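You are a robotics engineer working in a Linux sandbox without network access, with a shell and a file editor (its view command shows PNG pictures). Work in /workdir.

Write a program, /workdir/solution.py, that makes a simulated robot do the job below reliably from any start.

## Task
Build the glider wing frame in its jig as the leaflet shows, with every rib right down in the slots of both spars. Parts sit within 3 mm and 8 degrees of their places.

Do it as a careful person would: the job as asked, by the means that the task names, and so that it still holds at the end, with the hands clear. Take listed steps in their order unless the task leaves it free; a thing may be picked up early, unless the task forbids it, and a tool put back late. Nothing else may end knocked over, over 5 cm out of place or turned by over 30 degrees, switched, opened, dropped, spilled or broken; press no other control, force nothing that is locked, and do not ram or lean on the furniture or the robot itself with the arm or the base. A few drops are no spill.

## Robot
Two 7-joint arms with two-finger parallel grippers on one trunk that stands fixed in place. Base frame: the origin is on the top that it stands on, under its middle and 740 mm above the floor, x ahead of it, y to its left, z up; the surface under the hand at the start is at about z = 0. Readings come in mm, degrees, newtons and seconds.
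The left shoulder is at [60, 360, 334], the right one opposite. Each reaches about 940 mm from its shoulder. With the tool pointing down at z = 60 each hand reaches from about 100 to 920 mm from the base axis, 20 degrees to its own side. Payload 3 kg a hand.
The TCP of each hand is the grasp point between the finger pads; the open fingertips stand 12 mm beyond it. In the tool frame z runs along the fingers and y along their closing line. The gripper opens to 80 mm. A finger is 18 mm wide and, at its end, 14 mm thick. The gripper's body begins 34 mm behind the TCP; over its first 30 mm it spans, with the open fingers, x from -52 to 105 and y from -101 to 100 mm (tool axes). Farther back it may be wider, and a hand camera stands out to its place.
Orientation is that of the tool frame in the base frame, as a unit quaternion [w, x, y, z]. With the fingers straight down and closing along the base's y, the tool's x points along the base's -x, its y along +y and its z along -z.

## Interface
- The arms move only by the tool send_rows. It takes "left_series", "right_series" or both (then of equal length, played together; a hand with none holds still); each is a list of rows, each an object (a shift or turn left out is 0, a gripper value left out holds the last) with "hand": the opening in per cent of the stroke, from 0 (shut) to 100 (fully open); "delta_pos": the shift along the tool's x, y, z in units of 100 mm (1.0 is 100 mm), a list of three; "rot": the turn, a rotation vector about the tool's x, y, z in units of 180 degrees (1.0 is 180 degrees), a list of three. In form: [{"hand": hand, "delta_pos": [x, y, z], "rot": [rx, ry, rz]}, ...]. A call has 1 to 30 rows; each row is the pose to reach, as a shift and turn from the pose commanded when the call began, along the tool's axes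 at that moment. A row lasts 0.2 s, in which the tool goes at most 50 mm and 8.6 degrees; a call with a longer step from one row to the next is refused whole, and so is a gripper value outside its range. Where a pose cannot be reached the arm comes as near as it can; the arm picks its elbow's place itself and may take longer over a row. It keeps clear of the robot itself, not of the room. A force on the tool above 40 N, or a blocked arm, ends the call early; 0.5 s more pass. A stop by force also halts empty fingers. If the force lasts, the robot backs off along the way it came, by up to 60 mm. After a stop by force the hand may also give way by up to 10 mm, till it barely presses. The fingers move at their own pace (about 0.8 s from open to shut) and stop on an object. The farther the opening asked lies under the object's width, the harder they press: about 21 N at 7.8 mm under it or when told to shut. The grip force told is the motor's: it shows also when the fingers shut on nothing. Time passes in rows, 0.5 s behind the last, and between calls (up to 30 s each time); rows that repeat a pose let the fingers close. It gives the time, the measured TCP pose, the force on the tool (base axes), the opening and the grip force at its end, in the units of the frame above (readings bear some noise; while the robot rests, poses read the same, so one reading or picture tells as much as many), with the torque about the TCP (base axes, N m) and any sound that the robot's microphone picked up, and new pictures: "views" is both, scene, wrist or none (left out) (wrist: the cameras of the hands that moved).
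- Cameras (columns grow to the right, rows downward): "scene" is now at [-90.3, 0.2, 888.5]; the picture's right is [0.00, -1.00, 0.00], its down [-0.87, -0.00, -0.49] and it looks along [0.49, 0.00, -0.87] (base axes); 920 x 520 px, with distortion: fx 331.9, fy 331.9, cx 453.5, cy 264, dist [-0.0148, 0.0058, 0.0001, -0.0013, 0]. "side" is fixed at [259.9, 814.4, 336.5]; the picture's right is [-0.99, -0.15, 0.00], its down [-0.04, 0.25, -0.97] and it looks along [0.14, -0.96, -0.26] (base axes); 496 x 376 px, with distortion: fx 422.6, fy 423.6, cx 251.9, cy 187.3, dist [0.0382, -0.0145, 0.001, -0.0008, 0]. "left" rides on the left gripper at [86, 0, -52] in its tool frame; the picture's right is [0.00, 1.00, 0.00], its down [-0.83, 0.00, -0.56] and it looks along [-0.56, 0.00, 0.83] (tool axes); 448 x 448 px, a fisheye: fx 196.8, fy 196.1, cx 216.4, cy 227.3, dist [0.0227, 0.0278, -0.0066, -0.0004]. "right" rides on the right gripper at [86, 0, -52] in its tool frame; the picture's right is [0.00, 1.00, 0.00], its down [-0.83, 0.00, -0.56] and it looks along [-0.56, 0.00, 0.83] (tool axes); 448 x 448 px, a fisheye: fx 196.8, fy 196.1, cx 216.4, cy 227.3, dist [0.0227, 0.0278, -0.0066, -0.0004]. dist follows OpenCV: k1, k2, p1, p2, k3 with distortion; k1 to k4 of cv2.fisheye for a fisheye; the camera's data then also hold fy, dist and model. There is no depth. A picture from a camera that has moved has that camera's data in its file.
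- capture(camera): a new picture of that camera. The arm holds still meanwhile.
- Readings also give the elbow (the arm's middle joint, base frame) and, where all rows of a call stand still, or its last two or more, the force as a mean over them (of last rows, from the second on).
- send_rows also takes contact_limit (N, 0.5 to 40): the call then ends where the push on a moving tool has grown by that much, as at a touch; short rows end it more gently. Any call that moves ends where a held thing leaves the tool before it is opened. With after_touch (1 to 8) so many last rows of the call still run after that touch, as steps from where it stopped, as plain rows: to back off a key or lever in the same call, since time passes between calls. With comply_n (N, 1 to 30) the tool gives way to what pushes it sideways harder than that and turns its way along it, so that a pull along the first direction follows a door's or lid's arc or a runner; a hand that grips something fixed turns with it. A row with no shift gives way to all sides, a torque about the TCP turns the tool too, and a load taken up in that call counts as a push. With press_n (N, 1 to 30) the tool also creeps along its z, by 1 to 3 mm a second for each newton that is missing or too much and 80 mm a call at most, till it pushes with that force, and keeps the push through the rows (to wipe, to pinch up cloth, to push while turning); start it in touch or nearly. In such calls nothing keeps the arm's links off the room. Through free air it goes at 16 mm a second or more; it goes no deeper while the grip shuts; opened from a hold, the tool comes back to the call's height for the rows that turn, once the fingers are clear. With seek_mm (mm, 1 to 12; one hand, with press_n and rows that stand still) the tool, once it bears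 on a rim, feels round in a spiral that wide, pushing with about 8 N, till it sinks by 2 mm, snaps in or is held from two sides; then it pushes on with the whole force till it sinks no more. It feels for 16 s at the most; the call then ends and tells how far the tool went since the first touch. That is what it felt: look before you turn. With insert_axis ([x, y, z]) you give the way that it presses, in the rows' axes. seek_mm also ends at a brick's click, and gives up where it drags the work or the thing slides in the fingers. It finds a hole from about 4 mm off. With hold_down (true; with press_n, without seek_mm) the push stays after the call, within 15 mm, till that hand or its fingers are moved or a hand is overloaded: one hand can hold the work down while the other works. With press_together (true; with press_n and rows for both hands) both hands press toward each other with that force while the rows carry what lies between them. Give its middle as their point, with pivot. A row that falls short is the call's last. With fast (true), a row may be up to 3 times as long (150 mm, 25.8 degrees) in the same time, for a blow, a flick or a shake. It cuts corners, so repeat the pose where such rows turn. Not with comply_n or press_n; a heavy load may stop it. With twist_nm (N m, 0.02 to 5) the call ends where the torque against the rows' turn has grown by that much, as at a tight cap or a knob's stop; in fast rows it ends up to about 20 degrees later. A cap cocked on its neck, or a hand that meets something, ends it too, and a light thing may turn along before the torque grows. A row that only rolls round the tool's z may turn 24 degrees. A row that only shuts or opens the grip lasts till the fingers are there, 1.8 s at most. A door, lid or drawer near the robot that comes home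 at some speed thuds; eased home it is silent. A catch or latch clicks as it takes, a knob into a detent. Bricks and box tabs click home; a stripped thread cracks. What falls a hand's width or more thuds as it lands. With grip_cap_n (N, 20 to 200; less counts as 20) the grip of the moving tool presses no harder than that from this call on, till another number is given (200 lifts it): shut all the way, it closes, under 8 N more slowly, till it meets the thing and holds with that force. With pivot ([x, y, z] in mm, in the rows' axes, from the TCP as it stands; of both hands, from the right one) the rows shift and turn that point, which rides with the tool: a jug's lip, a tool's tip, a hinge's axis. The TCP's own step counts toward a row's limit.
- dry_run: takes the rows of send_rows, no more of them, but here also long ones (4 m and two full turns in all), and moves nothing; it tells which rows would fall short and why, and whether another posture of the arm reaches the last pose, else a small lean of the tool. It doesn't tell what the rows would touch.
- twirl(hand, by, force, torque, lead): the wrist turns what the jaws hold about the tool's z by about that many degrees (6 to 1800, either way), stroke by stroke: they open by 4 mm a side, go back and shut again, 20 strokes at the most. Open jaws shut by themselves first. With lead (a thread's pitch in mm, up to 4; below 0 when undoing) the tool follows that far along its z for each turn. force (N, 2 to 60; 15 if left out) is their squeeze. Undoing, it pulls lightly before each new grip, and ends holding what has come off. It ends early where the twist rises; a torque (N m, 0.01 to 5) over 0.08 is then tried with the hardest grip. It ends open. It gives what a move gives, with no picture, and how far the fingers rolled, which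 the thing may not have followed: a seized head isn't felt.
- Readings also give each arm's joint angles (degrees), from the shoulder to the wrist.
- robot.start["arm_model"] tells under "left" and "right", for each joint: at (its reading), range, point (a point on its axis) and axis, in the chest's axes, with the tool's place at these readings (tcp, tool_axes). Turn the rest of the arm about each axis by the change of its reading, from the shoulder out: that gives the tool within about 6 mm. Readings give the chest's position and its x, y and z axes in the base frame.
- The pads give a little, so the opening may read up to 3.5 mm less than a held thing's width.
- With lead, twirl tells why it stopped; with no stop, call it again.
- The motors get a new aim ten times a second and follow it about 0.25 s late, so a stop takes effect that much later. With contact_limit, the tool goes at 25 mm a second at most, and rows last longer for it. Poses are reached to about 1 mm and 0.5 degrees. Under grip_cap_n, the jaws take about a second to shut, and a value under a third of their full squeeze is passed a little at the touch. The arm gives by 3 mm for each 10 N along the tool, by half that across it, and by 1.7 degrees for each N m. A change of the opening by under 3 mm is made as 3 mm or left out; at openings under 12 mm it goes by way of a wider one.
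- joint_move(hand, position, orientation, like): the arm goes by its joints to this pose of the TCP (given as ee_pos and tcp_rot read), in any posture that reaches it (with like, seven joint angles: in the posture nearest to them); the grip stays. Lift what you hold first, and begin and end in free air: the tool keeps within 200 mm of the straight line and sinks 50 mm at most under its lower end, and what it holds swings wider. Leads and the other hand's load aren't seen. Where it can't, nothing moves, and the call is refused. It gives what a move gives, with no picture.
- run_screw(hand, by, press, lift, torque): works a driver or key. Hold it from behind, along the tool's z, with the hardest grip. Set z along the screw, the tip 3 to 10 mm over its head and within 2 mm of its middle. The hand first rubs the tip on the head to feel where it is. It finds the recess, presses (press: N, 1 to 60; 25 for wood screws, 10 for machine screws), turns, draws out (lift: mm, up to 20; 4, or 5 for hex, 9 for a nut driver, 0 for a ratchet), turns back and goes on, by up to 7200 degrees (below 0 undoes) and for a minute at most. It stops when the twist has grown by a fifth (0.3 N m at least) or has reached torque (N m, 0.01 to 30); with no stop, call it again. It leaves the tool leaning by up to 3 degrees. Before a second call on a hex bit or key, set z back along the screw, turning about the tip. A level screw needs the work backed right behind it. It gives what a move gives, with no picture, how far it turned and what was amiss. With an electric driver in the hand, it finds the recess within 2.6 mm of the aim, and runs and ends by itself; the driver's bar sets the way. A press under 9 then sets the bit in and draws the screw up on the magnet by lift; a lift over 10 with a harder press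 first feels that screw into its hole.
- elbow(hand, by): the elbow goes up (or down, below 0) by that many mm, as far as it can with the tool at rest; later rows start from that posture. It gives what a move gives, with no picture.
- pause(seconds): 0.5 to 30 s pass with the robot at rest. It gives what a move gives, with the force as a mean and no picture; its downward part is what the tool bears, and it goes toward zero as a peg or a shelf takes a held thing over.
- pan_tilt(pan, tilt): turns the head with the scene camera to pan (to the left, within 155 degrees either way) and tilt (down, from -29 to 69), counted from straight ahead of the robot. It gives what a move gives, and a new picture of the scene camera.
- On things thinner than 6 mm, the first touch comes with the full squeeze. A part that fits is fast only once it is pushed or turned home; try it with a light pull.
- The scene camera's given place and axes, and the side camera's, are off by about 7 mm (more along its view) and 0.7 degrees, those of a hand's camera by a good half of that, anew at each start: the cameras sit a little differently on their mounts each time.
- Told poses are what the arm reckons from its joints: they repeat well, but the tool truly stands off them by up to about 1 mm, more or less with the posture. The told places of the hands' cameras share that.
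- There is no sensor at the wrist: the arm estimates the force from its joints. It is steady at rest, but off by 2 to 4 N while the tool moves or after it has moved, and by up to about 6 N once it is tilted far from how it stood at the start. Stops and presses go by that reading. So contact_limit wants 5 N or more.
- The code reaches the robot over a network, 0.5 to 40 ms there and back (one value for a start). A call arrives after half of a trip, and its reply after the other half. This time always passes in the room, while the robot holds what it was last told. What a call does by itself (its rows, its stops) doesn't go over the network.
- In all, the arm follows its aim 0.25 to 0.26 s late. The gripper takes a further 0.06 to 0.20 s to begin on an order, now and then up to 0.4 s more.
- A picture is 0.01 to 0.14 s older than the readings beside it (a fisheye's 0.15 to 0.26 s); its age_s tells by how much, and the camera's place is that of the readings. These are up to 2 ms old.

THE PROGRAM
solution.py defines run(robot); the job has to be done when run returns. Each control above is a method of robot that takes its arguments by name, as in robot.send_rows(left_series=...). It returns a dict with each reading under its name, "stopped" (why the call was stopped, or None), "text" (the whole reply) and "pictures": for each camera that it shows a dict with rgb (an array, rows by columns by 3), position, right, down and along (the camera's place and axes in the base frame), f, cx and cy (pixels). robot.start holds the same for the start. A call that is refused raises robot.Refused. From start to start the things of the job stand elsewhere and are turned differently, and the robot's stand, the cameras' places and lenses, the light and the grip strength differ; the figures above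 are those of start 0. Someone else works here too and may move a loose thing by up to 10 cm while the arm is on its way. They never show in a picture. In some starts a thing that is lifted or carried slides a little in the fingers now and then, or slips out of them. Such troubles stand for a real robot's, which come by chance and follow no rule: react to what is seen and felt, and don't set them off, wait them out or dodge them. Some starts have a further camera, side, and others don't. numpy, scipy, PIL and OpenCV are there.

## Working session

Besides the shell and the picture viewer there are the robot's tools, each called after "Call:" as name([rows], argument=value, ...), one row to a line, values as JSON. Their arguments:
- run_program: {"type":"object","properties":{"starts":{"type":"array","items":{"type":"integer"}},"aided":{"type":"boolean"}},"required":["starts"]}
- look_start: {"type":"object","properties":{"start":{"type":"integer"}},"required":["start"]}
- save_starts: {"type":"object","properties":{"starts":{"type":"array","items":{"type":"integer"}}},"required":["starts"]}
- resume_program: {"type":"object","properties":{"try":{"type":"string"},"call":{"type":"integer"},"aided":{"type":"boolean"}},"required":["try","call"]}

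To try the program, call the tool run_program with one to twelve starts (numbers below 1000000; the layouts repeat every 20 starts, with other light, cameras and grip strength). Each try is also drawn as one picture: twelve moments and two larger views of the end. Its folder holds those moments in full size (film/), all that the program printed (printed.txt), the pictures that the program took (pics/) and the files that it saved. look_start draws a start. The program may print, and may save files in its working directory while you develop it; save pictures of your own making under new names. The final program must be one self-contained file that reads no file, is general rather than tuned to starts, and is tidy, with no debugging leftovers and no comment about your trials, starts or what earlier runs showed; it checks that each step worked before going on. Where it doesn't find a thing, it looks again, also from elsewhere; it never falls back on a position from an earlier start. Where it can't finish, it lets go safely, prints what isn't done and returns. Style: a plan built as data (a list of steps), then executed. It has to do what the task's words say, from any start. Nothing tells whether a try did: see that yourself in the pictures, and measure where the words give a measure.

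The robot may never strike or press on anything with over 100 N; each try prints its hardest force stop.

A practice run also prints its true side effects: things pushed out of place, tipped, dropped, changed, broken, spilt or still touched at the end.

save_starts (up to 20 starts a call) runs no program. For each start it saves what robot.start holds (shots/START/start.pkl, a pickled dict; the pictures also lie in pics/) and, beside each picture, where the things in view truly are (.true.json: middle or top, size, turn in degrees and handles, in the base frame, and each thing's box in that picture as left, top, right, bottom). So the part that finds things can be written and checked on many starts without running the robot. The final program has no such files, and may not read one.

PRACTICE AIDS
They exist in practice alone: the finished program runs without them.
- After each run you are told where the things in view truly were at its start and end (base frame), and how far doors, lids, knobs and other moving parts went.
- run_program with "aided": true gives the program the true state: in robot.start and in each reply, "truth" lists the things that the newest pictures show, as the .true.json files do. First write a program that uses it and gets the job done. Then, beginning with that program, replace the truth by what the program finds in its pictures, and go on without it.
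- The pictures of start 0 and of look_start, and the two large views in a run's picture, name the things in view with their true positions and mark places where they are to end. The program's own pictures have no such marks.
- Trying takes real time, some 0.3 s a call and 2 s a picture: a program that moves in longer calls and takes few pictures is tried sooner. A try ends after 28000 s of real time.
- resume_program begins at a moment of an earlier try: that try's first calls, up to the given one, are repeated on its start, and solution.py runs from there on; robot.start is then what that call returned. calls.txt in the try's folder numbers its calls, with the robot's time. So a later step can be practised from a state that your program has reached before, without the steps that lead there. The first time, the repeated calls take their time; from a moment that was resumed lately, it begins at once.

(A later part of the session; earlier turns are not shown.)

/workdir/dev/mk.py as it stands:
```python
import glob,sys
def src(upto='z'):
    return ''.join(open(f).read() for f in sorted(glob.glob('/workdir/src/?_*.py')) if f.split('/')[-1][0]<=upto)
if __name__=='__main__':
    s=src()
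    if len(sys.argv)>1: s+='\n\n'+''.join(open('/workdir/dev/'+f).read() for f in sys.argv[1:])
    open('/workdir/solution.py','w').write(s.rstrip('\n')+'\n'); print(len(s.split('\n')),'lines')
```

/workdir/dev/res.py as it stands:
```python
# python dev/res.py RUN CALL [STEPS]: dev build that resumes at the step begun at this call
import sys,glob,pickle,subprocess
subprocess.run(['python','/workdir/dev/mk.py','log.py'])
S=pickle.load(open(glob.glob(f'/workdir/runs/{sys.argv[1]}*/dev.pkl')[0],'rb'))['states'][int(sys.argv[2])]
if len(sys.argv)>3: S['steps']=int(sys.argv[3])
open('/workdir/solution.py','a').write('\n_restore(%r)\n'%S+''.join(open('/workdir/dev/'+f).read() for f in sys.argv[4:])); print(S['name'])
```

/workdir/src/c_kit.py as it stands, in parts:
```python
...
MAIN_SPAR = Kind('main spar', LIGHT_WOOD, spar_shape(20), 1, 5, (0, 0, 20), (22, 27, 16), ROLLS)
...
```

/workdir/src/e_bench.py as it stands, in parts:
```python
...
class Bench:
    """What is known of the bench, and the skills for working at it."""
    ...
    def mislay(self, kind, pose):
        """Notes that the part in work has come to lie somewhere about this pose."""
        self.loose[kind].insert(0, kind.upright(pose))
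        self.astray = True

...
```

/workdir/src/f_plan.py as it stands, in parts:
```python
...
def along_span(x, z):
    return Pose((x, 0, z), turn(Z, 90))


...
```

View /tmp/m0.png

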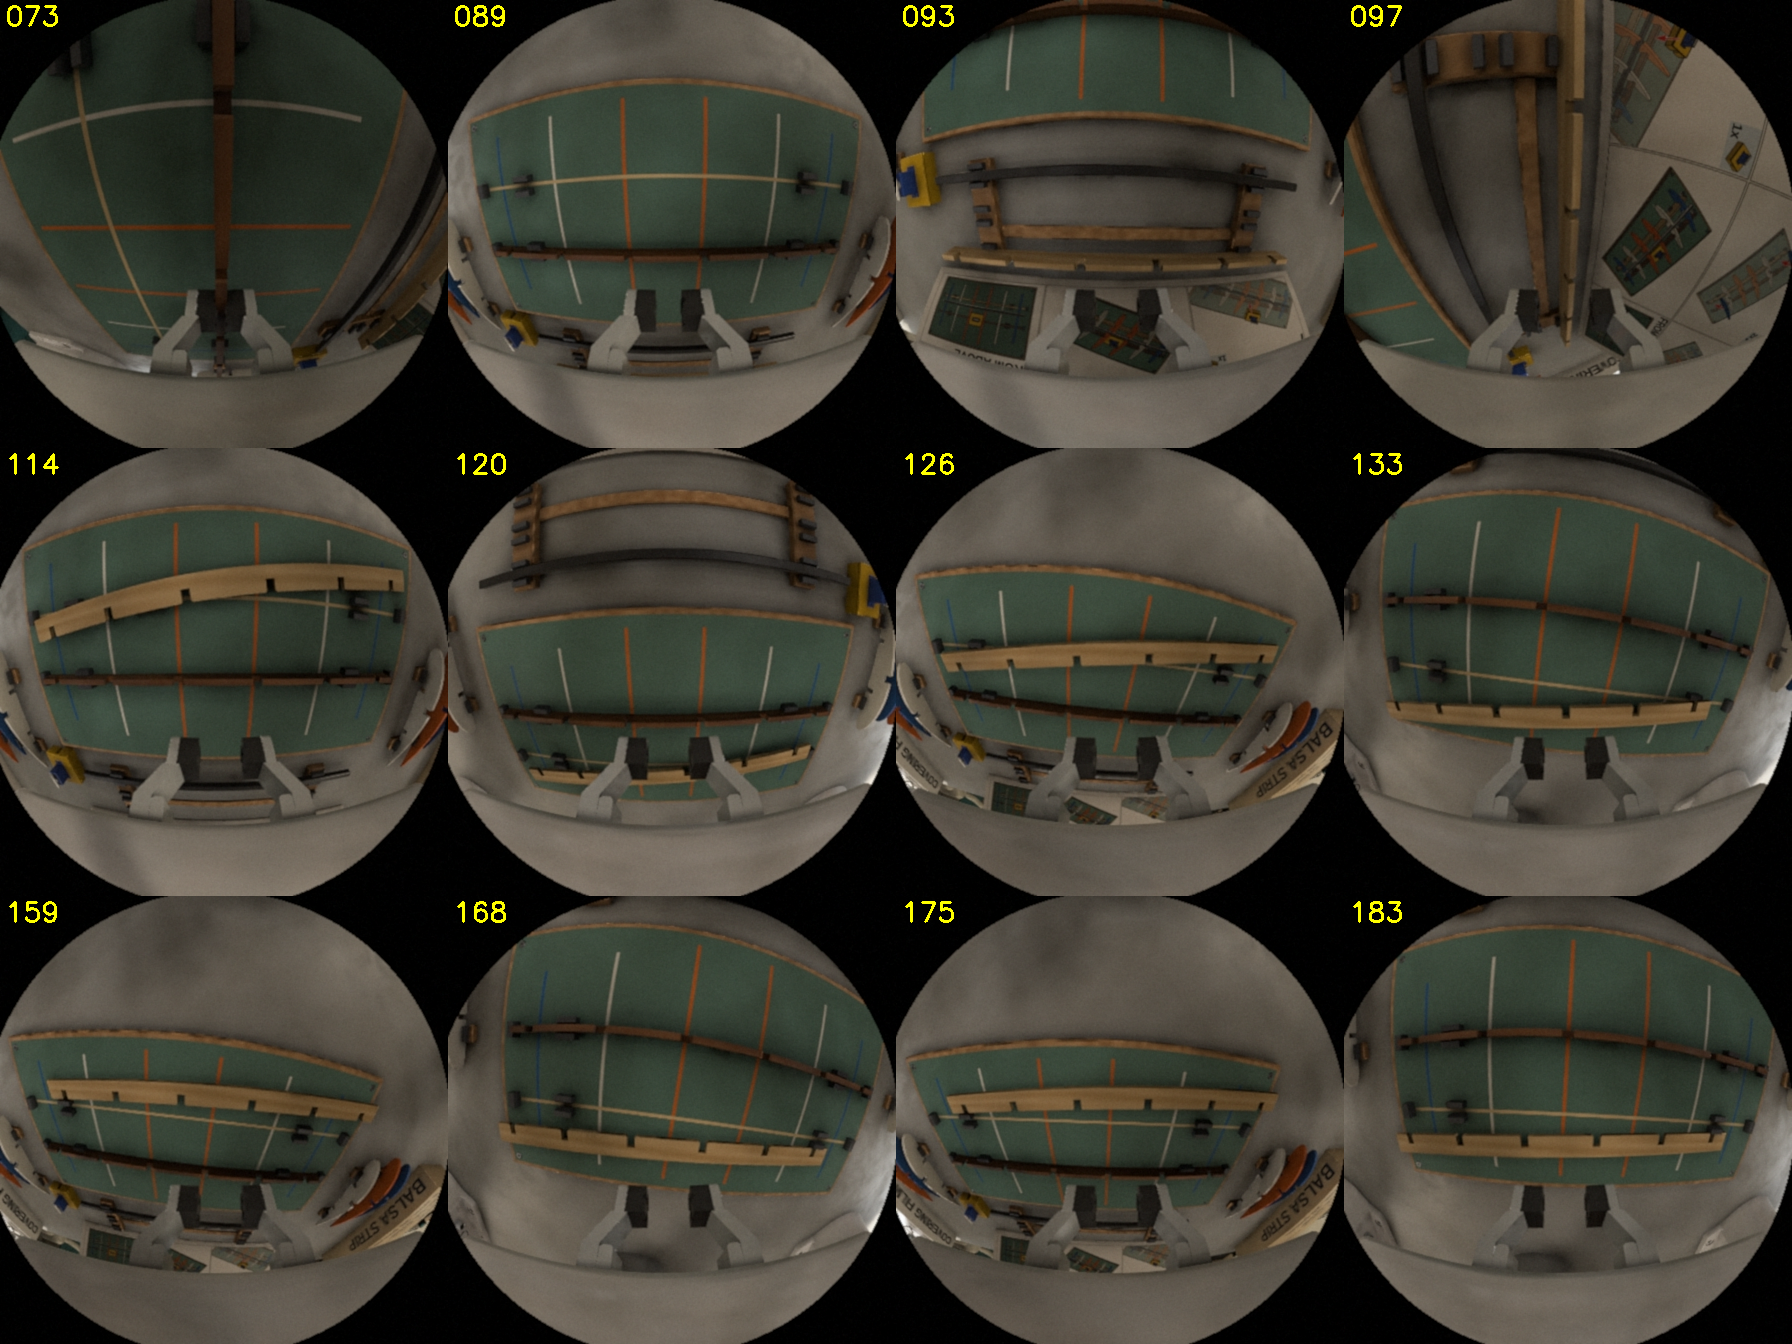

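View /tmp/m1.png

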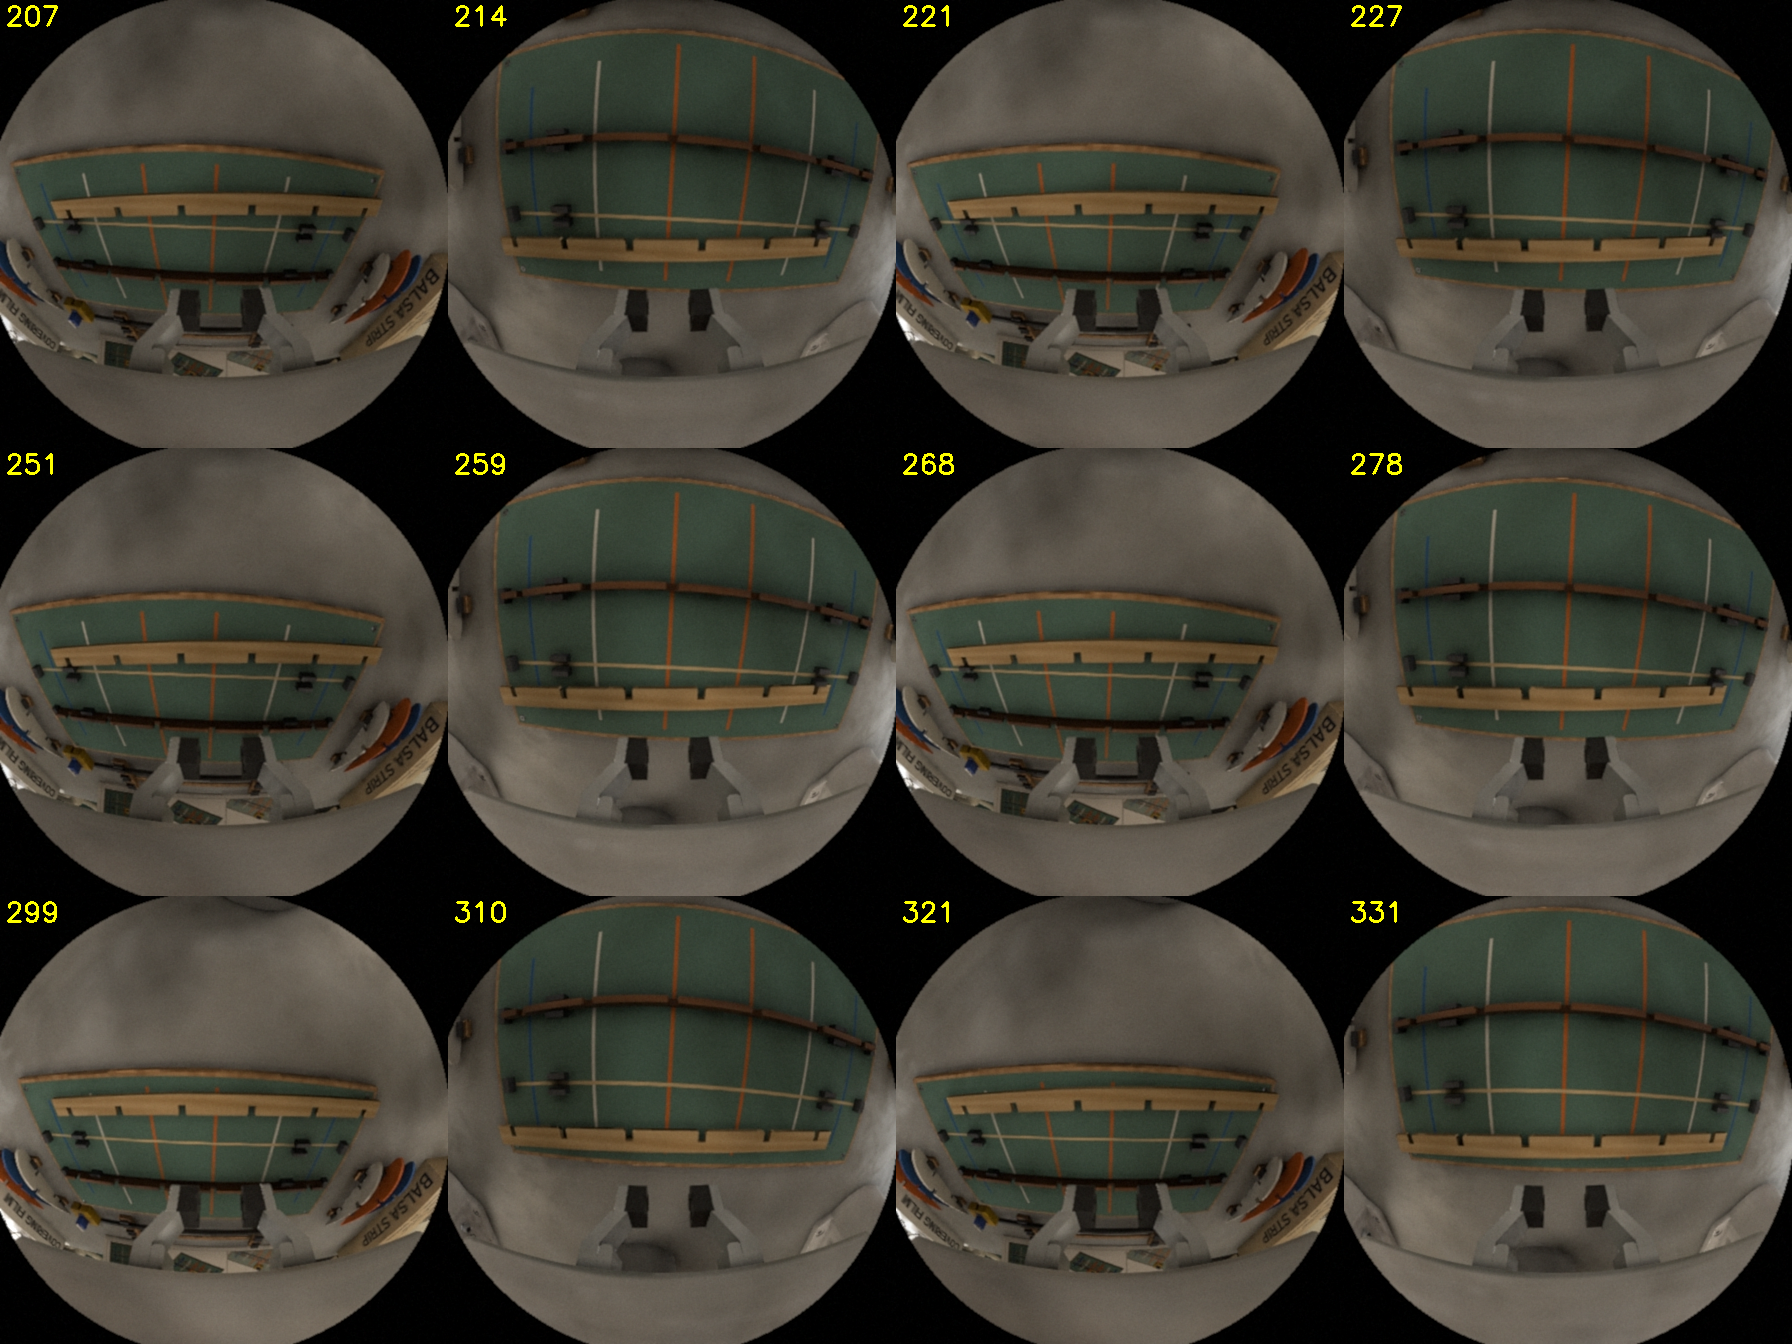

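```bash
cd /workdir && cat > dev/o_76.py <<'E'

_init76 = Bench.__init__
def _i(b, robot):
    _init76(b, robot)
    for a in b.arms: a.aim = a.pose
    b.origin = b.loose[MAIN_SPAR].pop(0)
    b.mislay(MAIN_SPAR, b.jig * along_span(0, 0))
Bench.__init__ = _i
E
python dev/res.py 059_start76 71 1 o_76.py
```

```text
1773 lines
main spar into the jig
```

Call:
resume_program(try="058_start76", call=87, aided=true)

```text
start 76: the program ran to its end; ended at 457 s after 164 calls; force stops 2, the hardest at 40 N; side effects: none; picture: runs/060_start76/film.png
truly, at the start (base frame, mm): main spar middle [521.0, -55.0, 20.0], turned -90.0 degrees; rear spar middle [485.0, -55.0, 17.0], turned -90.0 degrees; wing rib middle [367.0, 290.0, 22.0], turned -90.0 degrees; wing rib middle [375.0, 245.0, 24.0], turned -90.0 degrees; wing rib middle [371.0, 200.0, 23.0], turned -90.0 degrees; wing rib middle [371.0, -310.0, 23.0], turned -90.0 degrees; wing rib middle [367.0, -355.0, 22.0], turned -90.0 degrees; wing rib middle [375.0, -400.0, 24.0], turned -90.0 degrees; carbon tube middle [449.0, -55.0, 14.0], turned -90.0 degrees; servo saddle middle [446.0, -261.0, 20.0], turned 1.0 degrees; leaflet middle [647.0, -55.0, 133.0], turned -90.0 degrees; balsa carton middle [500.0, 420.0, 30.0], turned 0.0 degrees; film carton middle [500.0, -530.0, 30.0], turned -180.0 degrees
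truly, at the end (base frame, mm): main spar middle [255.0, -55.0, 19.0], turned -90.0 degrees; rear spar middle [317.0, -55.0, 16.0], turned -90.0 degrees; wing rib middle [367.0, 290.0, 22.0], turned -90.0 degrees; wing rib middle [375.0, 245.0, 24.0], turned -90.0 degrees; wing rib middle [371.0, 200.0, 23.0], turned -90.0 degrees; wing rib middle [371.0, -310.0, 23.0], turned -90.0 degrees; wing rib middle [367.0, -355.0, 22.0], turned -90.0 degrees; wing rib middle [375.0, -400.0, 24.0], turned -90.0 degrees; carbon tube middle [449.0, -55.0, 14.0], turned -90.0 degrees; servo saddle middle [446.0, -261.0, 20.0], turned 1.0 degrees; film carton middle [500.0, -530.0, 30.0], turned -180.0 degrees; leaflet middle [647.0, -55.0, 133.0], turned -90.0 degrees
main spar into the jig: the fingers meet something at the main spar
main spar into the jig: the main spar has slipped out of the fingers
The wing frame is built.
```

```bash
cd /workdir && grep -vE "refine|lines|stock|bias|leaflet" runs/060_start76/log.txt | cut -c1-330; cat runs/060_start76/trace.txt | cut -c1-260 | sed -n 28,110p
```

```text
   0.0 STEP main spar into the jig call 0 cpu 1
 160.8     make_out v [0, 1] [(0.84, [244.0, -47.0, 17.0], 90), (0.84, [244.0, -47.0, 17.0], 89), (0.82, [244.0, -47.0, 17.0], 93), (0.6, [247.0, -52.0, 17.0], 109), (0.54, [245.0, -47.0, 17.0], 69), (0.38, [237.0, 19.0, 20.0], 170)]
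 191.5     make_out v [0, 1, 2, 3] [(0.85, [244.0, -48.0, 17.0], 90), (0.84, [244.0, -48.0, 17.0], 90), (0.83, [244.0, -48.0, 17.0], 89), (0.74, [244.0, -47.0, 20.0], 109), (0.58, [247.0, -53.0, 18.0], 109), (0.53, [245.0, -47.0, 17.0], 70)]
 191.5   LOCATE main spar near [255. -55.  19.] (array([244.3, -47.5,  16.8]), '[234.4 -49.   16.9][90.2  1.8 98.6]', 'true', ([244.0, -47.0, 17.0], -82.0, 90)) call 27
 191.5     grasp None
 191.5     grasp None
 191.5     improvise [244. -48.  17.] ('right', '[244.3 -47.4  20.3][ 0.2  1.8 98.6] open 27 w 20.0 held [-0.   3.5 10. ][-90.   0.   0.]')
 218.2    ## call 36 stopped in row 7 (right hand): the force on the tool changed by as much as was asked; the commanded pose now lies on the row's line, as far along as the tool got []
 220.0    ## call 37 stopped in row 5 (right hand): the force on the tool passed its limit at 40 N (the readings are from after the stop); the commanded pose is now the measured one []
 221.8    ## call 38 stopped in row 5 (right hand): the force on the tool changed by as much as was asked; the commanded pose now lies on the row's line, as far along as the tool got []
 223.7    ## call 39 stopped in row 5 (right hand): the force on the tool changed by as much as was asked; the commanded pose now lies on the row's line, as far along as the tool got []
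 225.4    ## call 40 stopped in row 5 (right hand): the force on the tool passed its limit at 40 N (the readings are from after the stop); the commanded pose is now the measured one []
 225.4 TROUBLE the fingers meet something at the main spar
 232.0 STEP main spar into the jig call 44 cpu 21
 247.5     make_out v [4, 5] [(0.85, [244.0, -47.0, 17.0], 90), (0.85, [244.0, -47.0, 17.0], 89), (0.81, [244.0, -48.0, 17.0], 93), (0.55, [247.0, -53.0, 18.0], 115), (0.5, [245.0, -45.0, 17.0], 64), (0.37, [236.0, 11.0, 17.0], 159)]
 277.9     make_out v [4, 5, 6, 7] [(0.85, [244.0, -47.0, 17.0], 90), (0.85, [244.0, -47.0, 17.0], 90), (0.66, [244.0, -47.0, 21.0], 114), (0.57, [247.0, -53.0, 18.0], 114), (0.53, [248.0, -70.0, 21.0], 108), (0.51, [245.0, -46.0, 17.0], 72)]
 277.9   LOCATE main spar near [244. -48.  17.] (array([244.4, -47.5,  16.8]), '[234.5 -49.   16.8][90.3  1.9 98.7]', 'true', ([244.0, -47.0, 17.0], -82.0, 90)) call 67
 277.9     grasp None
 277.9     grasp None
 277.9     improvise [244. -47.  17.] ('right', '[249.2 -79.   21.3][ 0.3  1.9 98.7] open 30 w 20.0 held [-32.    3.5  10. ][-90.   0.   0.]')
 306.3    !! moved main spar [244.0, -47.0, 17.0] -82.0 -> [245.0, -47.0, 30.0] -82.0 91
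 307.2    !! moved main spar [245.0, -47.0, 30.0] -82.0 -> [245.0, -47.0, 60.0] -82.0 91
 307.2   took main spar gap 18.9 slip [-0.13  0.   -0.94  0.    0.23  0.  ] call 78
 309.0    !! moved main spar [245.0, -47.0, 60.0] -82.0 -> [361.0, -8.0, 128.0] -89.0 51
 309.7    !! moved main spar [361.0, -8.0, 128.0] -89.0 -> [379.0, -2.0, 139.0] -90.0 45
 329.5   HANDED to left gap 4.5 call 94
 329.5     grasp ('[348.2 165.6  20.2][8.  0.  0.4]', 16)
 343.4     press 310,168 -> -1.9 | 11.4/0 8.6/0 5.9/0 2.3/0 0.2/-0 -1.9/4 -1.9/12 -1.9/0 | xy [-0.22  0.1 ]
 346.3   ASIDE [348.2 168.4  43.7][   0.1    0.2 -179.5] call 107
 356.7     make_out v [8, 9] [(0.7, [347.0, 168.0, 10.0], 0), (0.69, [347.0, 168.0, 10.0], 0), (0.55, [347.0, 172.0, 11.0], 24), (0.49, [348.0, 168.0, 17.0], 149), (0.47, [348.0, 164.0, 10.0], 62), (0.43, [347.0, 169.0, 13.0], 179)]
 368.8     make_out v [8, 9, 10, 11] [(0.69, [347.0, 168.0, 10.0], 1), (0.57, [347.0, 171.0, 10.0], 16), (0.48, [347.0, 168.0, 10.0], 180), (0.46, [348.0, 163.0, 11.0], 55), (0.45, [348.0, 167.0, 17.0], 147), (0.41, [348.0, 166.0, 15.0], 150)]
 368.8   LOCATE main spar near [348. 168.  19.] (array([347.1, 168.2,   9.9]), '[347.  168.2  -0.1][   0.    -0.2 -179.1]', 'true', ([348.0, 168.0, 10.0], 0.0, 0)) call 119
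 368.8     grasp ('[347.1 165.4  20. ][8.  0.2 0.9]', 16)
 381.8     grasp ('[347.1 165.6  20. ][8.  0.2 0.9]', 16)
 389.2    ## call 126 stopped in row 3 (left hand): the held thing left the tool; the commanded pose is now the measured one ['stopped in row 3 (left hand): the held thing left the tool; the commanded pose is now the measured one']
 389.2 TROUBLE the main spar has slipped out of the fingers
 395.1 STEP main spar into the jig call 130 cpu 59
 402.9     make_out v [13, 14] [(0.71, [348.0, 165.0, 10.0], 0), (0.59, [348.0, 169.0, 11.0], 24), (0.48, [348.0, 165.0, 10.0], 179), (0.46, [349.0, 168.0, 13.0], 156), (0.4, [348.0, 165.0, 14.0], 143), (0.4, [347.0, 161.0, 8.0], 64)]
 414.3     make_out v [13, 14, 15, 16] [(0.71, [348.0, 165.0, 10.0], 0), (0.59, [347.0, 168.0, 10.0], 18), (0.49, [348.0, 165.0, 10.0], 180), (0.46, [348.0, 160.0, 12.0], 56), (0.44, [347.0, 172.0, 18.0], 105), (0.4, [349.0, 167.0, 13.0], 154)]
 414.3   LOCATE main spar near [347. 165.  19.] (array([347.8, 164.9,   9.7]), '[347.8 164.9  -0.3][   0.    -0.1 -178.7]', 'true', ([348.0, 165.0, 10.0], 1.0, 2)) call 139
 414.3     grasp ('[347.9 164.9  19.7][0.  0.1 1.3]', 16)
 426.6     grasp ('[347.9 165.2  19.7][-0.   0.1  1.1]', 16)
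 433.6   took main spar gap 4.5 slip [-0.25  0.   -0.32  0.    0.36  0.  ] call 146
 440.6   home [254.3 -54.7  29. ][  0.2  -0.2 -89.9] gap 4.5 call 150
 449.4     press 254,-55 -> -0.0 | 11.1/1 8.4/2 5.7/2 2.4/2 -0.0/6 -0.0/11 -0.0/13 -0.0/2 | xy [0.18 0.52]
 457.4   check main spar off 0.9
 457.4 END cpu 77
28 left 204.5 [325.1, 49.6, 137.5] [-0.009, 0.864, 0.492, 0.104] elbow [107.0, 298.9, 651.0] [27.7, -1.1, 23.2, 154.2, -25.3, 28.1, -47.3] [0.8, 1.2, -0.6] 21.9
29 left 206.6 [415.7, 160.9, 195.1] [-0.004, 0.525, 0.849, 0.063] elbow [74.1, 335.0, 658.9] [17.8, -10.6, 13.5, 153.4, -7.9, 37.6, -26.1] [1.2, -0.9, -2.0] 21.9
30 left 209.0 [516.8, 286.5, 259.1] [0.001, -0.003, 1.0, -0.001] elbow [91.1, 351.1, 659.0] [4.2, -9.0, 4.9, 140.5, 1.1, 48.3, 8.6] [1.9, -0.8, -0.4] 21.9
31 left 210.1 [516.9, 286.6, 259.1] [0.002, -0.001, 1.0, 0.0] elbow [90.1, 340.0, 658.9] [-7.5, -9.3, 16.6, 140.5, 3.5, 48.3, 6.7] [0.2, -0.2, -0.5] 21.9
32 right 211.6 [441.5, -295.4, 201.3] [-0.002, -0.244, 0.97, -0.007] elbow [60.9, -375.0, 660.0] [19.2, -15.2, -10.0, 157.0, -5.7, 38.2, -14.2] [0.8, -0.3, 1.4] 27.3
33 right 212.8 [382.3, -221.7, 160.1] [-0.007, -0.419, 0.908, -0.006] elbow [66.0, -366.1, 661.0] [28.1, -14.1, -5.3, 164.3, -3.9, 30.6, -23.2] [1.2, 1.6, 0.7] 27.3
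34 right 214.1 [322.4, -146.2, 119.5] [-0.01, -0.577, 0.816, -0.008] elbow [91.9, -333.0, 658.0] [38.1, -7.4, 1.1, 166.6, -1.7, 21.9, -29.6] [0.5, 0.6, 2.2] 27.3
35 right 215.6 [243.9, -47.8, 64.0] [0.011, 0.758, -0.652, 0.011] elbow [134.9, -256.9, 635.1] [47.9, 8.4, 9.4, 160.8, -11.3, 12.6, -30.2] [-0.2, -0.4, 1.0] 27.3
36 right 218.2 [245.0, -47.5, 22.0] [0.012, 0.757, -0.653, 0.011] elbow [163.0, -216.9, 608.8] [53.2, 18.0, 2.2, 158.2, -18.8, 5.5, -24.5] [0.3, 0.3, 1.6] 27.3
37 right 220.0 [242.3, -48.1, 21.9] [0.012, 0.758, -0.652, 0.011] elbow [162.1, -217.3, 609.1] [53.4, 17.9, 2.3, 158.5, -19.0, 5.4, -24.1] [0.1, 1.1, 1.4] 27.3
38 right 221.8 [245.3, -47.4, 22.0] [0.012, 0.757, -0.653, 0.011] elbow [163.1, -217.1, 609.1] [52.9, 18.0, 2.4, 158.1, -19.2, 5.6, -24.2] [-0.6, 0.6, 3.0] 27.3
39 right 223.7 [242.0, -48.3, 21.9] [0.012, 0.758, -0.652, 0.011] elbow [162.1, -217.1, 609.0] [53.3, 17.9, 2.3, 158.5, -19.5, 5.3, -23.6] [0.0, 1.0, 2.8] 27.3
40 right 225.4 [245.4, -46.8, 22.0] [0.012, 0.758, -0.652, 0.011] elbow [164.1, -216.9, 609.1] [52.6, 18.1, 2.7, 158.0, -19.5, 5.7, -24.0] [0.9, -0.3, 2.9] 27.3
41 right 227.3 [245.6, -46.1, 56.3] [0.012, 0.757, -0.653, 0.011] elbow [142.9, -250.1, 630.1] [47.1, 10.4, 9.4, 160.0, -14.0, 11.5, -28.3] [0.4, 1.5, 1.0] 27.3
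42 right 229.0 [344.3, -170.1, 128.3] [-0.01, -0.528, 0.849, -0.006] elbow [86.1, -340.0, 659.1] [31.8, -8.8, 2.2, 166.0, -0.8, 23.9, -29.1] [-0.8, 0.7, 2.3] 27.3
43 right 230.6 [442.4, -294.2, 199.7] [-0.004, -0.245, 0.969, -0.001] elbow [62.9, -368.9, 660.1] [16.0, -14.5, -6.6, 156.6, -2.9, 38.2, -16.4] [0.4, 1.3, 1.0] 27.3
44 right 232.0 [521.4, -393.9, 257.7] [-0.001, -0.003, 1.0, 0.002] elbow [92.9, -372.0, 659.0] [7.3, -8.9, -11.5, 140.4, -2.1, 48.5, -2.9] [0.8, 1.7, 2.1] 27.3
45 left 235.0 [278.6, -12.7, 120.3] [0.003, -0.068, 0.998, 0.002] elbow [141.0, 280.8, 640.1] [13.5, 7.0, 44.1, 150.2, -12.3, 25.3, 76.4] [0.5, 0.1, 0.5] 21.9
46 left 236.3 [279.6, -13.6, 121.2] [0.002, -0.067, 0.998, 0.0] elbow [129.1, 274.0, 642.0] [31.4, 5.5, 27.2, 150.2, -6.4, 25.0, 71.9] [1.0, -1.0, -0.5] 21.9
47 left 237.0 [256.5, -44.4, 107.9] [0.002, -0.075, 0.997, 0.001] elbow [143.0, 255.0, 631.9] [35.5, 10.3, 26.8, 146.9, -12.0, 24.4, 81.5] [1.6, 0.4, -1.6] 21.9
48 left 237.9 [256.8, -44.1, 107.9] [0.002, -0.075, 0.997, 0.0] elbow [143.0, 255.0, 631.9] [35.3, 10.2, 26.9, 147.0, -11.8, 24.2, 81.2] [1.3, 0.0, -1.9] 21.9
49 left 240.4 [254.2, -44.6, 102.1] [-0.004, 0.352, 0.934, 0.053] elbow [157.0, 249.9, 626.0] [31.8, 13.1, 31.3, 143.4, -21.3, 31.5, 40.2] [0.6, -2.3, -0.5] 21.9
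50 left 242.5 [251.4, -46.9, 96.0] [-0.009, 0.757, 0.645, 0.099] elbow [166.9, 244.9, 621.0] [29.4, 15.4, 35.2, 142.0, -35.9, 34.7, -3.8] [1.5, 1.2, -0.6] 21.9
51 left 243.5 [251.2, -47.3, 95.9] [-0.009, 0.756, 0.647, 0.098] elbow [151.2, 237.9, 622.9] [40.3, 13.8, 24.8, 142.5, -31.0, 32.9, -6.9] [1.9, 0.7, -0.5] 21.9
52 left 245.2 [248.2, -47.5, 91.0] [-0.008, 0.941, 0.318, 0.119] elbow [155.0, 239.1, 622.0] [37.7, 14.2, 27.1, 143.9, -43.7, 29.8, -39.0] [1.4, 1.1, -0.5] 21.9
53 left 246.6 [246.4, -49.2, 88.0] [-0.008, 0.99, 0.073, 0.122] elbow [160.0, 241.2, 621.1] [35.1, 14.7, 28.6, 144.9, -51.2, 26.3, -61.6] [2.1, -1.6, 0.8] 21.9
54 left 247.5 [246.4, -49.2, 87.9] [-0.007, 0.99, 0.074, 0.122] elbow [160.0, 241.2, 621.1] [35.1, 14.8, 28.6, 144.9, -51.2, 26.3, -61.5] [2.2, -1.2, 0.8] 21.9
55 left 256.3 [430.6, -46.8, 119.6] [-0.01, 0.984, 0.137, 0.115] elbow [213.9, 256.0, 603.1] [23.4, 20.8, 24.6, 129.2, -40.8, 31.2, -83.0] [1.5, 1.8, -0.3] 21.9
56 left 258.7 [429.4, -46.1, 120.4] [-0.006, 0.764, 0.644, 0.046] elbow [211.2, 248.1, 601.0] [27.6, 21.1, 20.5, 126.4, -21.7, 36.1, -34.9] [0.3, 0.1, -0.1] 21.9
57 left 260.8 [429.8, -43.9, 119.6] [0.0, 0.377, 0.926, -0.001] elbow [204.0, 243.9, 604.1] [32.3, 20.0, 14.8, 127.8, -9.0, 33.0, 9.5] [1.2, 0.3, -1.2] 21.9
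58 left 262.7 [429.7, -42.6, 120.6] [0.002, -0.019, 1.0, 0.002] elbow [192.1, 234.7, 605.1] [40.3, 19.3, 7.0, 128.0, -4.7, 32.9, 53.1] [1.0, -0.8, -0.8] 21.9
59 left 264.6 [256.3, -44.4, 107.6] [0.0, -0.076, 0.997, -0.001] elbow [128.0, 247.2, 632.8] [51.3, 9.3, 12.0, 147.2, -4.8, 23.6, 76.3] [1.4, -1.4, -0.6] 21.9
60 left 265.5 [256.2, -44.3, 107.5] [0.0, -0.076, 0.997, -0.001] elbow [128.0, 247.2, 632.8] [51.3, 9.3, 12.0, 147.2, -4.8, 23.6, 76.2] [1.5, -1.4, -0.6] 21.9
61 left 267.4 [360.3, -43.4, 119.5] [-0.002, -0.075, 0.997, 0.0] elbow [162.9, 243.0, 621.1] [44.2, 14.0, 8.6, 136.9, -3.9, 29.4, 64.6] [1.3, 0.8, -0.4] 21.9
62 left 268.9 [430.2, -44.1, 120.5] [0.001, 0.098, 0.995, 0.001] elbow [196.1, 238.0, 605.1] [37.3, 19.5, 10.0, 127.8, -6.3, 33.0, 40.6] [2.3, -1.7, -0.2] 21.9
63 left 270.9 [429.5, -45.2, 120.3] [-0.001, 0.485, 0.875, -0.003] elbow [204.9, 246.0, 603.0] [31.3, 20.1, 15.8, 127.7, -9.4, 33.2, -4.0] [2.3, -0.6, -0.1] 21.9
64 left 273.0 [429.4, -45.8, 120.0] [-0.001, 0.837, 0.543, 0.065] elbow [210.0, 247.9, 602.1] [27.8, 20.8, 20.4, 127.3, -26.0, 34.7, -45.5] [1.1, -0.2, 0.2] 21.9
65 left 275.1 [430.3, -47.6, 120.0] [-0.011, 0.99, 0.073, 0.121] elbow [213.2, 257.0, 603.1] [23.3, 20.7, 24.5, 129.6, -42.7, 30.2, -88.6] [1.0, 2.1, -1.1] 21.9
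66 left 277.0 [245.8, -48.7, 88.0] [-0.011, 0.99, 0.075, 0.122] elbow [160.0, 240.9, 621.0] [34.9, 14.7, 29.0, 144.9, -51.0, 26.8, -61.6] [0.9, 1.3, 0.3] 21.9
67 left 277.9 [246.6, -48.8, 88.1] [-0.011, 0.99, 0.075, 0.122] elbow [161.1, 241.0, 621.0] [34.9, 14.8, 29.0, 144.8, -50.9, 26.8, -61.7] [1.1, 1.3, 0.8] 21.9
68 left 291.0 [325.5, 48.9, 137.8] [-0.007, 0.865, 0.491, 0.103] elbow [106.1, 299.0, 650.9] [25.9, -1.2, 24.9, 154.3, -24.9, 27.8, -47.7] [1.2, -1.0, -0.9] 21.9
69 left 293.3 [426.6, 175.3, 202.8] [-0.003, 0.472, 0.88, 0.056] elbow [71.0, 336.0, 659.9] [14.8, -11.2, 14.0, 152.5, -5.9, 39.0, -23.3] [1.2, 0.4, -1.0] 21.9
70 left 295.4 [517.2, 286.1, 259.0] [0.0, -0.005, 1.0, -0.001] elbow [92.1, 349.1, 658.9] [2.6, -8.9, 6.5, 140.3, 1.4, 48.5, 8.7] [1.6, -0.2, 0.3] 21.9
71 left 296.5 [517.3, 286.2, 259.5] [0.001, -0.003, 1.0, 0.0] elbow [90.0, 338.0, 658.8] [-9.7, -9.4, 18.8, 140.3, 3.9, 48.6, 6.6] [1.2, 0.9, 0.9] 21.9
72 right 298.1 [423.8, -281.1, 188.1] [-0.007, -0.304, 0.953, -0.007] elbow [57.9, -367.9, 661.0] [17.0, -15.3, -5.0, 159.7, -3.6, 36.3, -20.2] [0.2, 0.6, 0.7] 30.3
73 right 299.9 [327.2, -169.1, 119.3] [-0.008, -0.579, 0.816, -0.011] elbow [84.9, -337.9, 658.9] [32.3, -8.9, 3.6, 168.5, -1.8, 21.4, -33.1] [0.3, 0.4, 1.2] 30.3
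74 right 301.4 [249.4, -78.7, 63.9] [0.014, 0.758, -0.652, 0.012] elbow [134.1, -271.1, 640.0] [42.8, 6.2, 10.7, 164.7, -12.4, 11.2, -32.9] [0.8, 1.3, 1.5] 30.3
75 right 303.7 [249.1, -79.1, 21.9] [0.012, 0.757, -0.653, 0.012] elbow [166.0, -227.8, 612.9] [51.2, 16.6, -0.2, 162.0, -23.1, 3.1, -24.3] [-0.1, -3.9, 8.2] 30.3
76 right 305.2 [249.6, -78.9, 21.9] [0.01, 0.757, -0.653, 0.009] elbow [168.0, -229.1, 613.2] [50.5, 16.7, 0.3, 162.0, -23.0, 2.8, -24.8] [-0.2, -0.3, 9.0] 18.9
77 right 306.3 [249.0, -78.8, 34.7] [0.013, 0.758, -0.652, 0.008] elbow [159.9, -244.0, 622.0] [46.8, 13.5, 4.4, 162.9, -21.0, 5.6, -26.6] [1.6, -0.2, -1.0] 18.9
78 right 307.2 [249.2, -79.7, 64.9] [0.013, 0.758, -0.652, 0.01] elbow [134.1, -272.9, 640.0] [40.3, 6.0, 13.0, 164.9, -12.3, 11.1, -33.2] [1.0, 1.2, 0.4] 18.9
79 right 309.0 [357.5, -41.0, 130.5] [-0.232, 0.674, -0.661, 0.235] elbow [124.0, -282.1, 644.9] [54.7, 3.4, -5.0, 151.4, -93.9, 28.2, 46.2] [-3.0, -0.4, 1.2] 18.9
80 right 309.7 [374.3, -34.6, 140.9] [0.272, -0.653, 0.653, -0.272] elbow [122.9, -277.9, 643.9] [55.6, 3.8, -4.1, 150.0, -98.8, 34.0, 52.2] [-2.2, -1.1, 2.4] 18.9
81 left 312.4 [437.3, 88.8, 196.5] [-0.222, 0.538, 0.781, -0.225] elbow [210.1, 316.9, 620.9] [2.7, 14.7, 25.5, 122.0, 17.0, 74.8, -49.0] [1.9, -2.5, -0.5] 29.1
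82 left 313.6 [416.0, 36.1, 179.1] [-0.269, 0.655, 0.653, -0.269] elbow [255.9, 298.1, 588.1] [6.2, 25.6, 29.2, 112.4, 13.0, 82.4, -59.2] [0.6, -3.0, -0.6] 29.1
83 left 315.9 [384.4, 35.4, 147.3] [-0.268, 0.654, 0.654, -0.27] elbow [253.0, 295.1, 590.1] [6.9, 25.2, 29.8, 118.9, 14.2, 75.9, -59.7] [1.1, -4.0, -1.4] 29.1
84 left 317.6 [384.7, 35.4, 147.1] [-0.268, 0.652, 0.656, -0.268] elbow [252.9, 295.1, 589.1] [6.9, 25.2, 29.8, 118.9, 14.2, 75.9, -59.5] [2.3, -3.5, -1.4] 4.5
85 right 319.3 [374.9, -35.2, 141.0] [0.272, -0.653, 0.653, -0.272] elbow [123.0, -278.8, 643.8] [55.5, 3.8, -4.2, 150.0, -98.7, 33.9, 52.0] [-2.8, -0.7, 3.2] 39.0
86 right 320.9 [332.0, -35.7, 183.0] [0.272, -0.653, 0.653, -0.272] elbow [82.9, -326.1, 658.0] [58.1, -7.4, -0.8, 156.4, -86.8, 36.9, 43.5] [-2.0, -0.7, 2.0] 39.0
87 right 322.1 [372.6, -112.0, 198.8] [0.226, -0.538, 0.782, -0.22] elbow [72.0, -378.1, 659.9] [56.2, -15.7, -14.3, 161.0, -76.3, 32.7, 39.0] [-1.5, 0.5, 2.6] 39.0
88 right 323.2 [372.5, -112.1, 198.3] [0.226, -0.538, 0.781, -0.222] elbow [59.1, -364.1, 660.9] [43.5, -15.2, -1.6, 161.3, -74.0, 29.8, 38.0] [-1.6, -0.6, 2.1] 39.0
89 right 324.3 [412.8, -188.9, 215.3] [0.169, -0.409, 0.882, -0.165] elbow [44.1, -395.1, 658.3] [39.0, -20.4, -12.5, 162.8, -56.3, 28.8, 25.3] [-1.9, 0.4, 2.9] 39.0
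90 right 325.4 [412.9, -189.2, 214.9] [0.17, -0.408, 0.881, -0.168] elbow [33.9, -375.8, 658.8] [28.3, -20.0, -1.3, 163.5, -51.6, 26.0, 22.2] [-1.7, -0.6, 1.5] 39.0
91 right 326.5 [453.9, -265.5, 230.9] [0.107, -0.262, 0.953, -0.106] elbow [38.9, -392.8, 658.1] [27.7, -20.2, -13.6, 159.3, -32.6, 31.9, 10.5] [-1.2, 1.2, 0.8] 39.0
92 right 327.4 [453.7, -265.9, 230.4] [0.106, -0.261, 0.953, -0.108] elbow [34.0, -376.1, 658.8] [19.0, -19.8, -4.3, 159.8, -27.9, 30.4, 7.2] [-0.8, 1.0, 1.1] 39.0
93 right 328.5 [494.3, -342.9, 246.9] [0.044, -0.109, 0.992, -0.042] elbow [60.9, -381.1, 660.1] [17.4, -15.1, -14.4, 149.9, -12.9, 40.1, 0.3] [-0.7, 1.2, 1.4] 39.0
94 right 329.5 [522.0, -393.9, 256.8] [0.002, -0.001, 1.0, 0.002] elbow [92.1, -379.9, 658.0] [15.2, -9.2, -19.4, 140.6, -3.9, 47.9, -1.4] [0.0, 0.6, 1.4] 39.0
95 left 332.8 [326.1, 139.0, 125.8] [-0.065, 0.154, 0.984, -0.065] elbow [80.9, 313.1, 657.0] [8.7, -7.7, 31.4, 162.7, 29.6, 29.9, -4.6] [1.7, -3.1, -2.0] 4.5
96 left 334.7 [310.0, 167.6, 56.4] [0.001, -0.004, 1.0, -0.001] elbow [174.9, 321.0, 637.1] [0.6, 7.7, 27.4, 167.8, -33.8, 6.2, 61.9] [3.3, -0.3, -1.1] 4.5
97 left 336.1 [310.3, 168.7, 36.0] [0.001, -0.004, 1.0, -0.001] elbow [204.1, 310.0, 623.0] [13.1, 13.4, 11.5, 164.6, -49.9, 3.3, 74.6] [1.0, 0.9, -0.4] 4.5
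98 left 337.0 [310.6, 167.9, 33.0] [0.001, -0.004, 1.0, -0.001] elbow [208.1, 307.2, 621.0] [14.7, 14.2, 9.7, 164.1, -51.5, 2.9, 76.1] [0.5, 0.7, -0.3] 4.5
99 left 337.9 [310.3, 168.2, 30.2] [0.0, -0.004, 1.0, -0.001] elbow [210.9, 304.1, 618.0] [16.2, 14.9, 8.0, 163.7, -53.1, 2.5, 77.4] [0.8, -0.1, 0.0] 4.5
100 left 338.8 [310.4, 168.1, 27.5] [0.001, -0.004, 1.0, -0.001] elbow [213.9, 301.9, 615.8] [17.6, 15.6, 6.3, 163.2, -54.5, 2.0, 78.7] [0.4, 0.0, 0.0] 4.5
101 left 339.7 [310.6, 167.9, 23.9] [0.001, -0.004, 1.0, -0.001] elbow [217.0, 298.0, 612.9] [19.5, 16.6, 4.3, 162.6, -56.3, 1.4, 80.4] [1.4, -0.9, -0.2] 4.5
102 left 340.7 [310.3, 167.8, 21.8] [0.001, -0.004, 1.0, -0.001] elbow [218.8, 294.9, 612.0] [20.8, 17.2, 2.9, 162.2, -57.5, 0.9, 81.6] [0.5, -0.1, -0.6] 4.5
103 left 341.6 [310.1, 168.1, 19.7] [0.001, -0.004, 1.0, -0.001] elbow [221.0, 291.8, 610.2] [22.2, 17.7, 1.4, 161.9, -58.7, 0.4, 82.7] [1.5, 1.2, 3.5] 4.5
104 left 342.5 [310.1, 168.2, 19.7] [0.002, -0.004, 1.0, -0.003] elbow [221.0, 291.8, 610.2] [22.6, 17.8, 0.9, 161.9, -59.2, 0.1, 83.0] [-0.2, -0.8, 12.1] 4.5
105 left 343.4 [310.1, 168.1, 19.7] [0.001, -0.004, 1.0, -0.001] elbow [221.0, 291.8, 610.2] [22.3, 17.7, 1.3, 161.9, -58.7, 0.4, 82.7] [0.2, 0.9, 0.0] 4.5
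106 left 344.9 [310.3, 166.5, 20.9] [0.002, -0.003, 1.0, -0.003] elbow [219.9, 293.0, 610.9] [21.8, 17.5, 2.0, 162.0, -58.2, 0.5, 82.3] [0.3, -4.1, -1.1] 19.8
107 left 346.3 [310.2, 168.1, 64.9] [0.001, -0.004, 1.0, -0.001] elbow [158.9, 320.1, 643.1] [-4.9, 5.1, 35.4, 169.2, -23.7, 7.1, 54.4] [1.8, -0.5, -0.2] 20.4
108 left 347.8 [310.4, 167.8, 65.1] [0.001, -0.004, 1.0, -0.001] elbow [154.9, 314.9, 643.0] [2.4, 4.5, 29.6, 169.5, -18.8, 6.8, 51.1] [1.7, -0.4, -0.7] 20.4
109 left 350.7 [347.1, 156.7, 104.3] [0.0, 0.66, 0.751, -0.002] elbow [109.9, 310.1, 653.0] [-2.5, -2.9, 39.4, 164.7, 6.9, 17.6, -52.3] [0.5, -0.7, 0.2] 20.4
110 left 352.3 [346.8, 156.1, 103.9] [0.0, 0.659, 0.752, -0.002] elbow [115.8, 317.0, 653.0] [26.7, -2.2, 9.0, 164.7, 1.9, 17.5, -48.6] [1.0, -0.6, 0.9] 20.4
```

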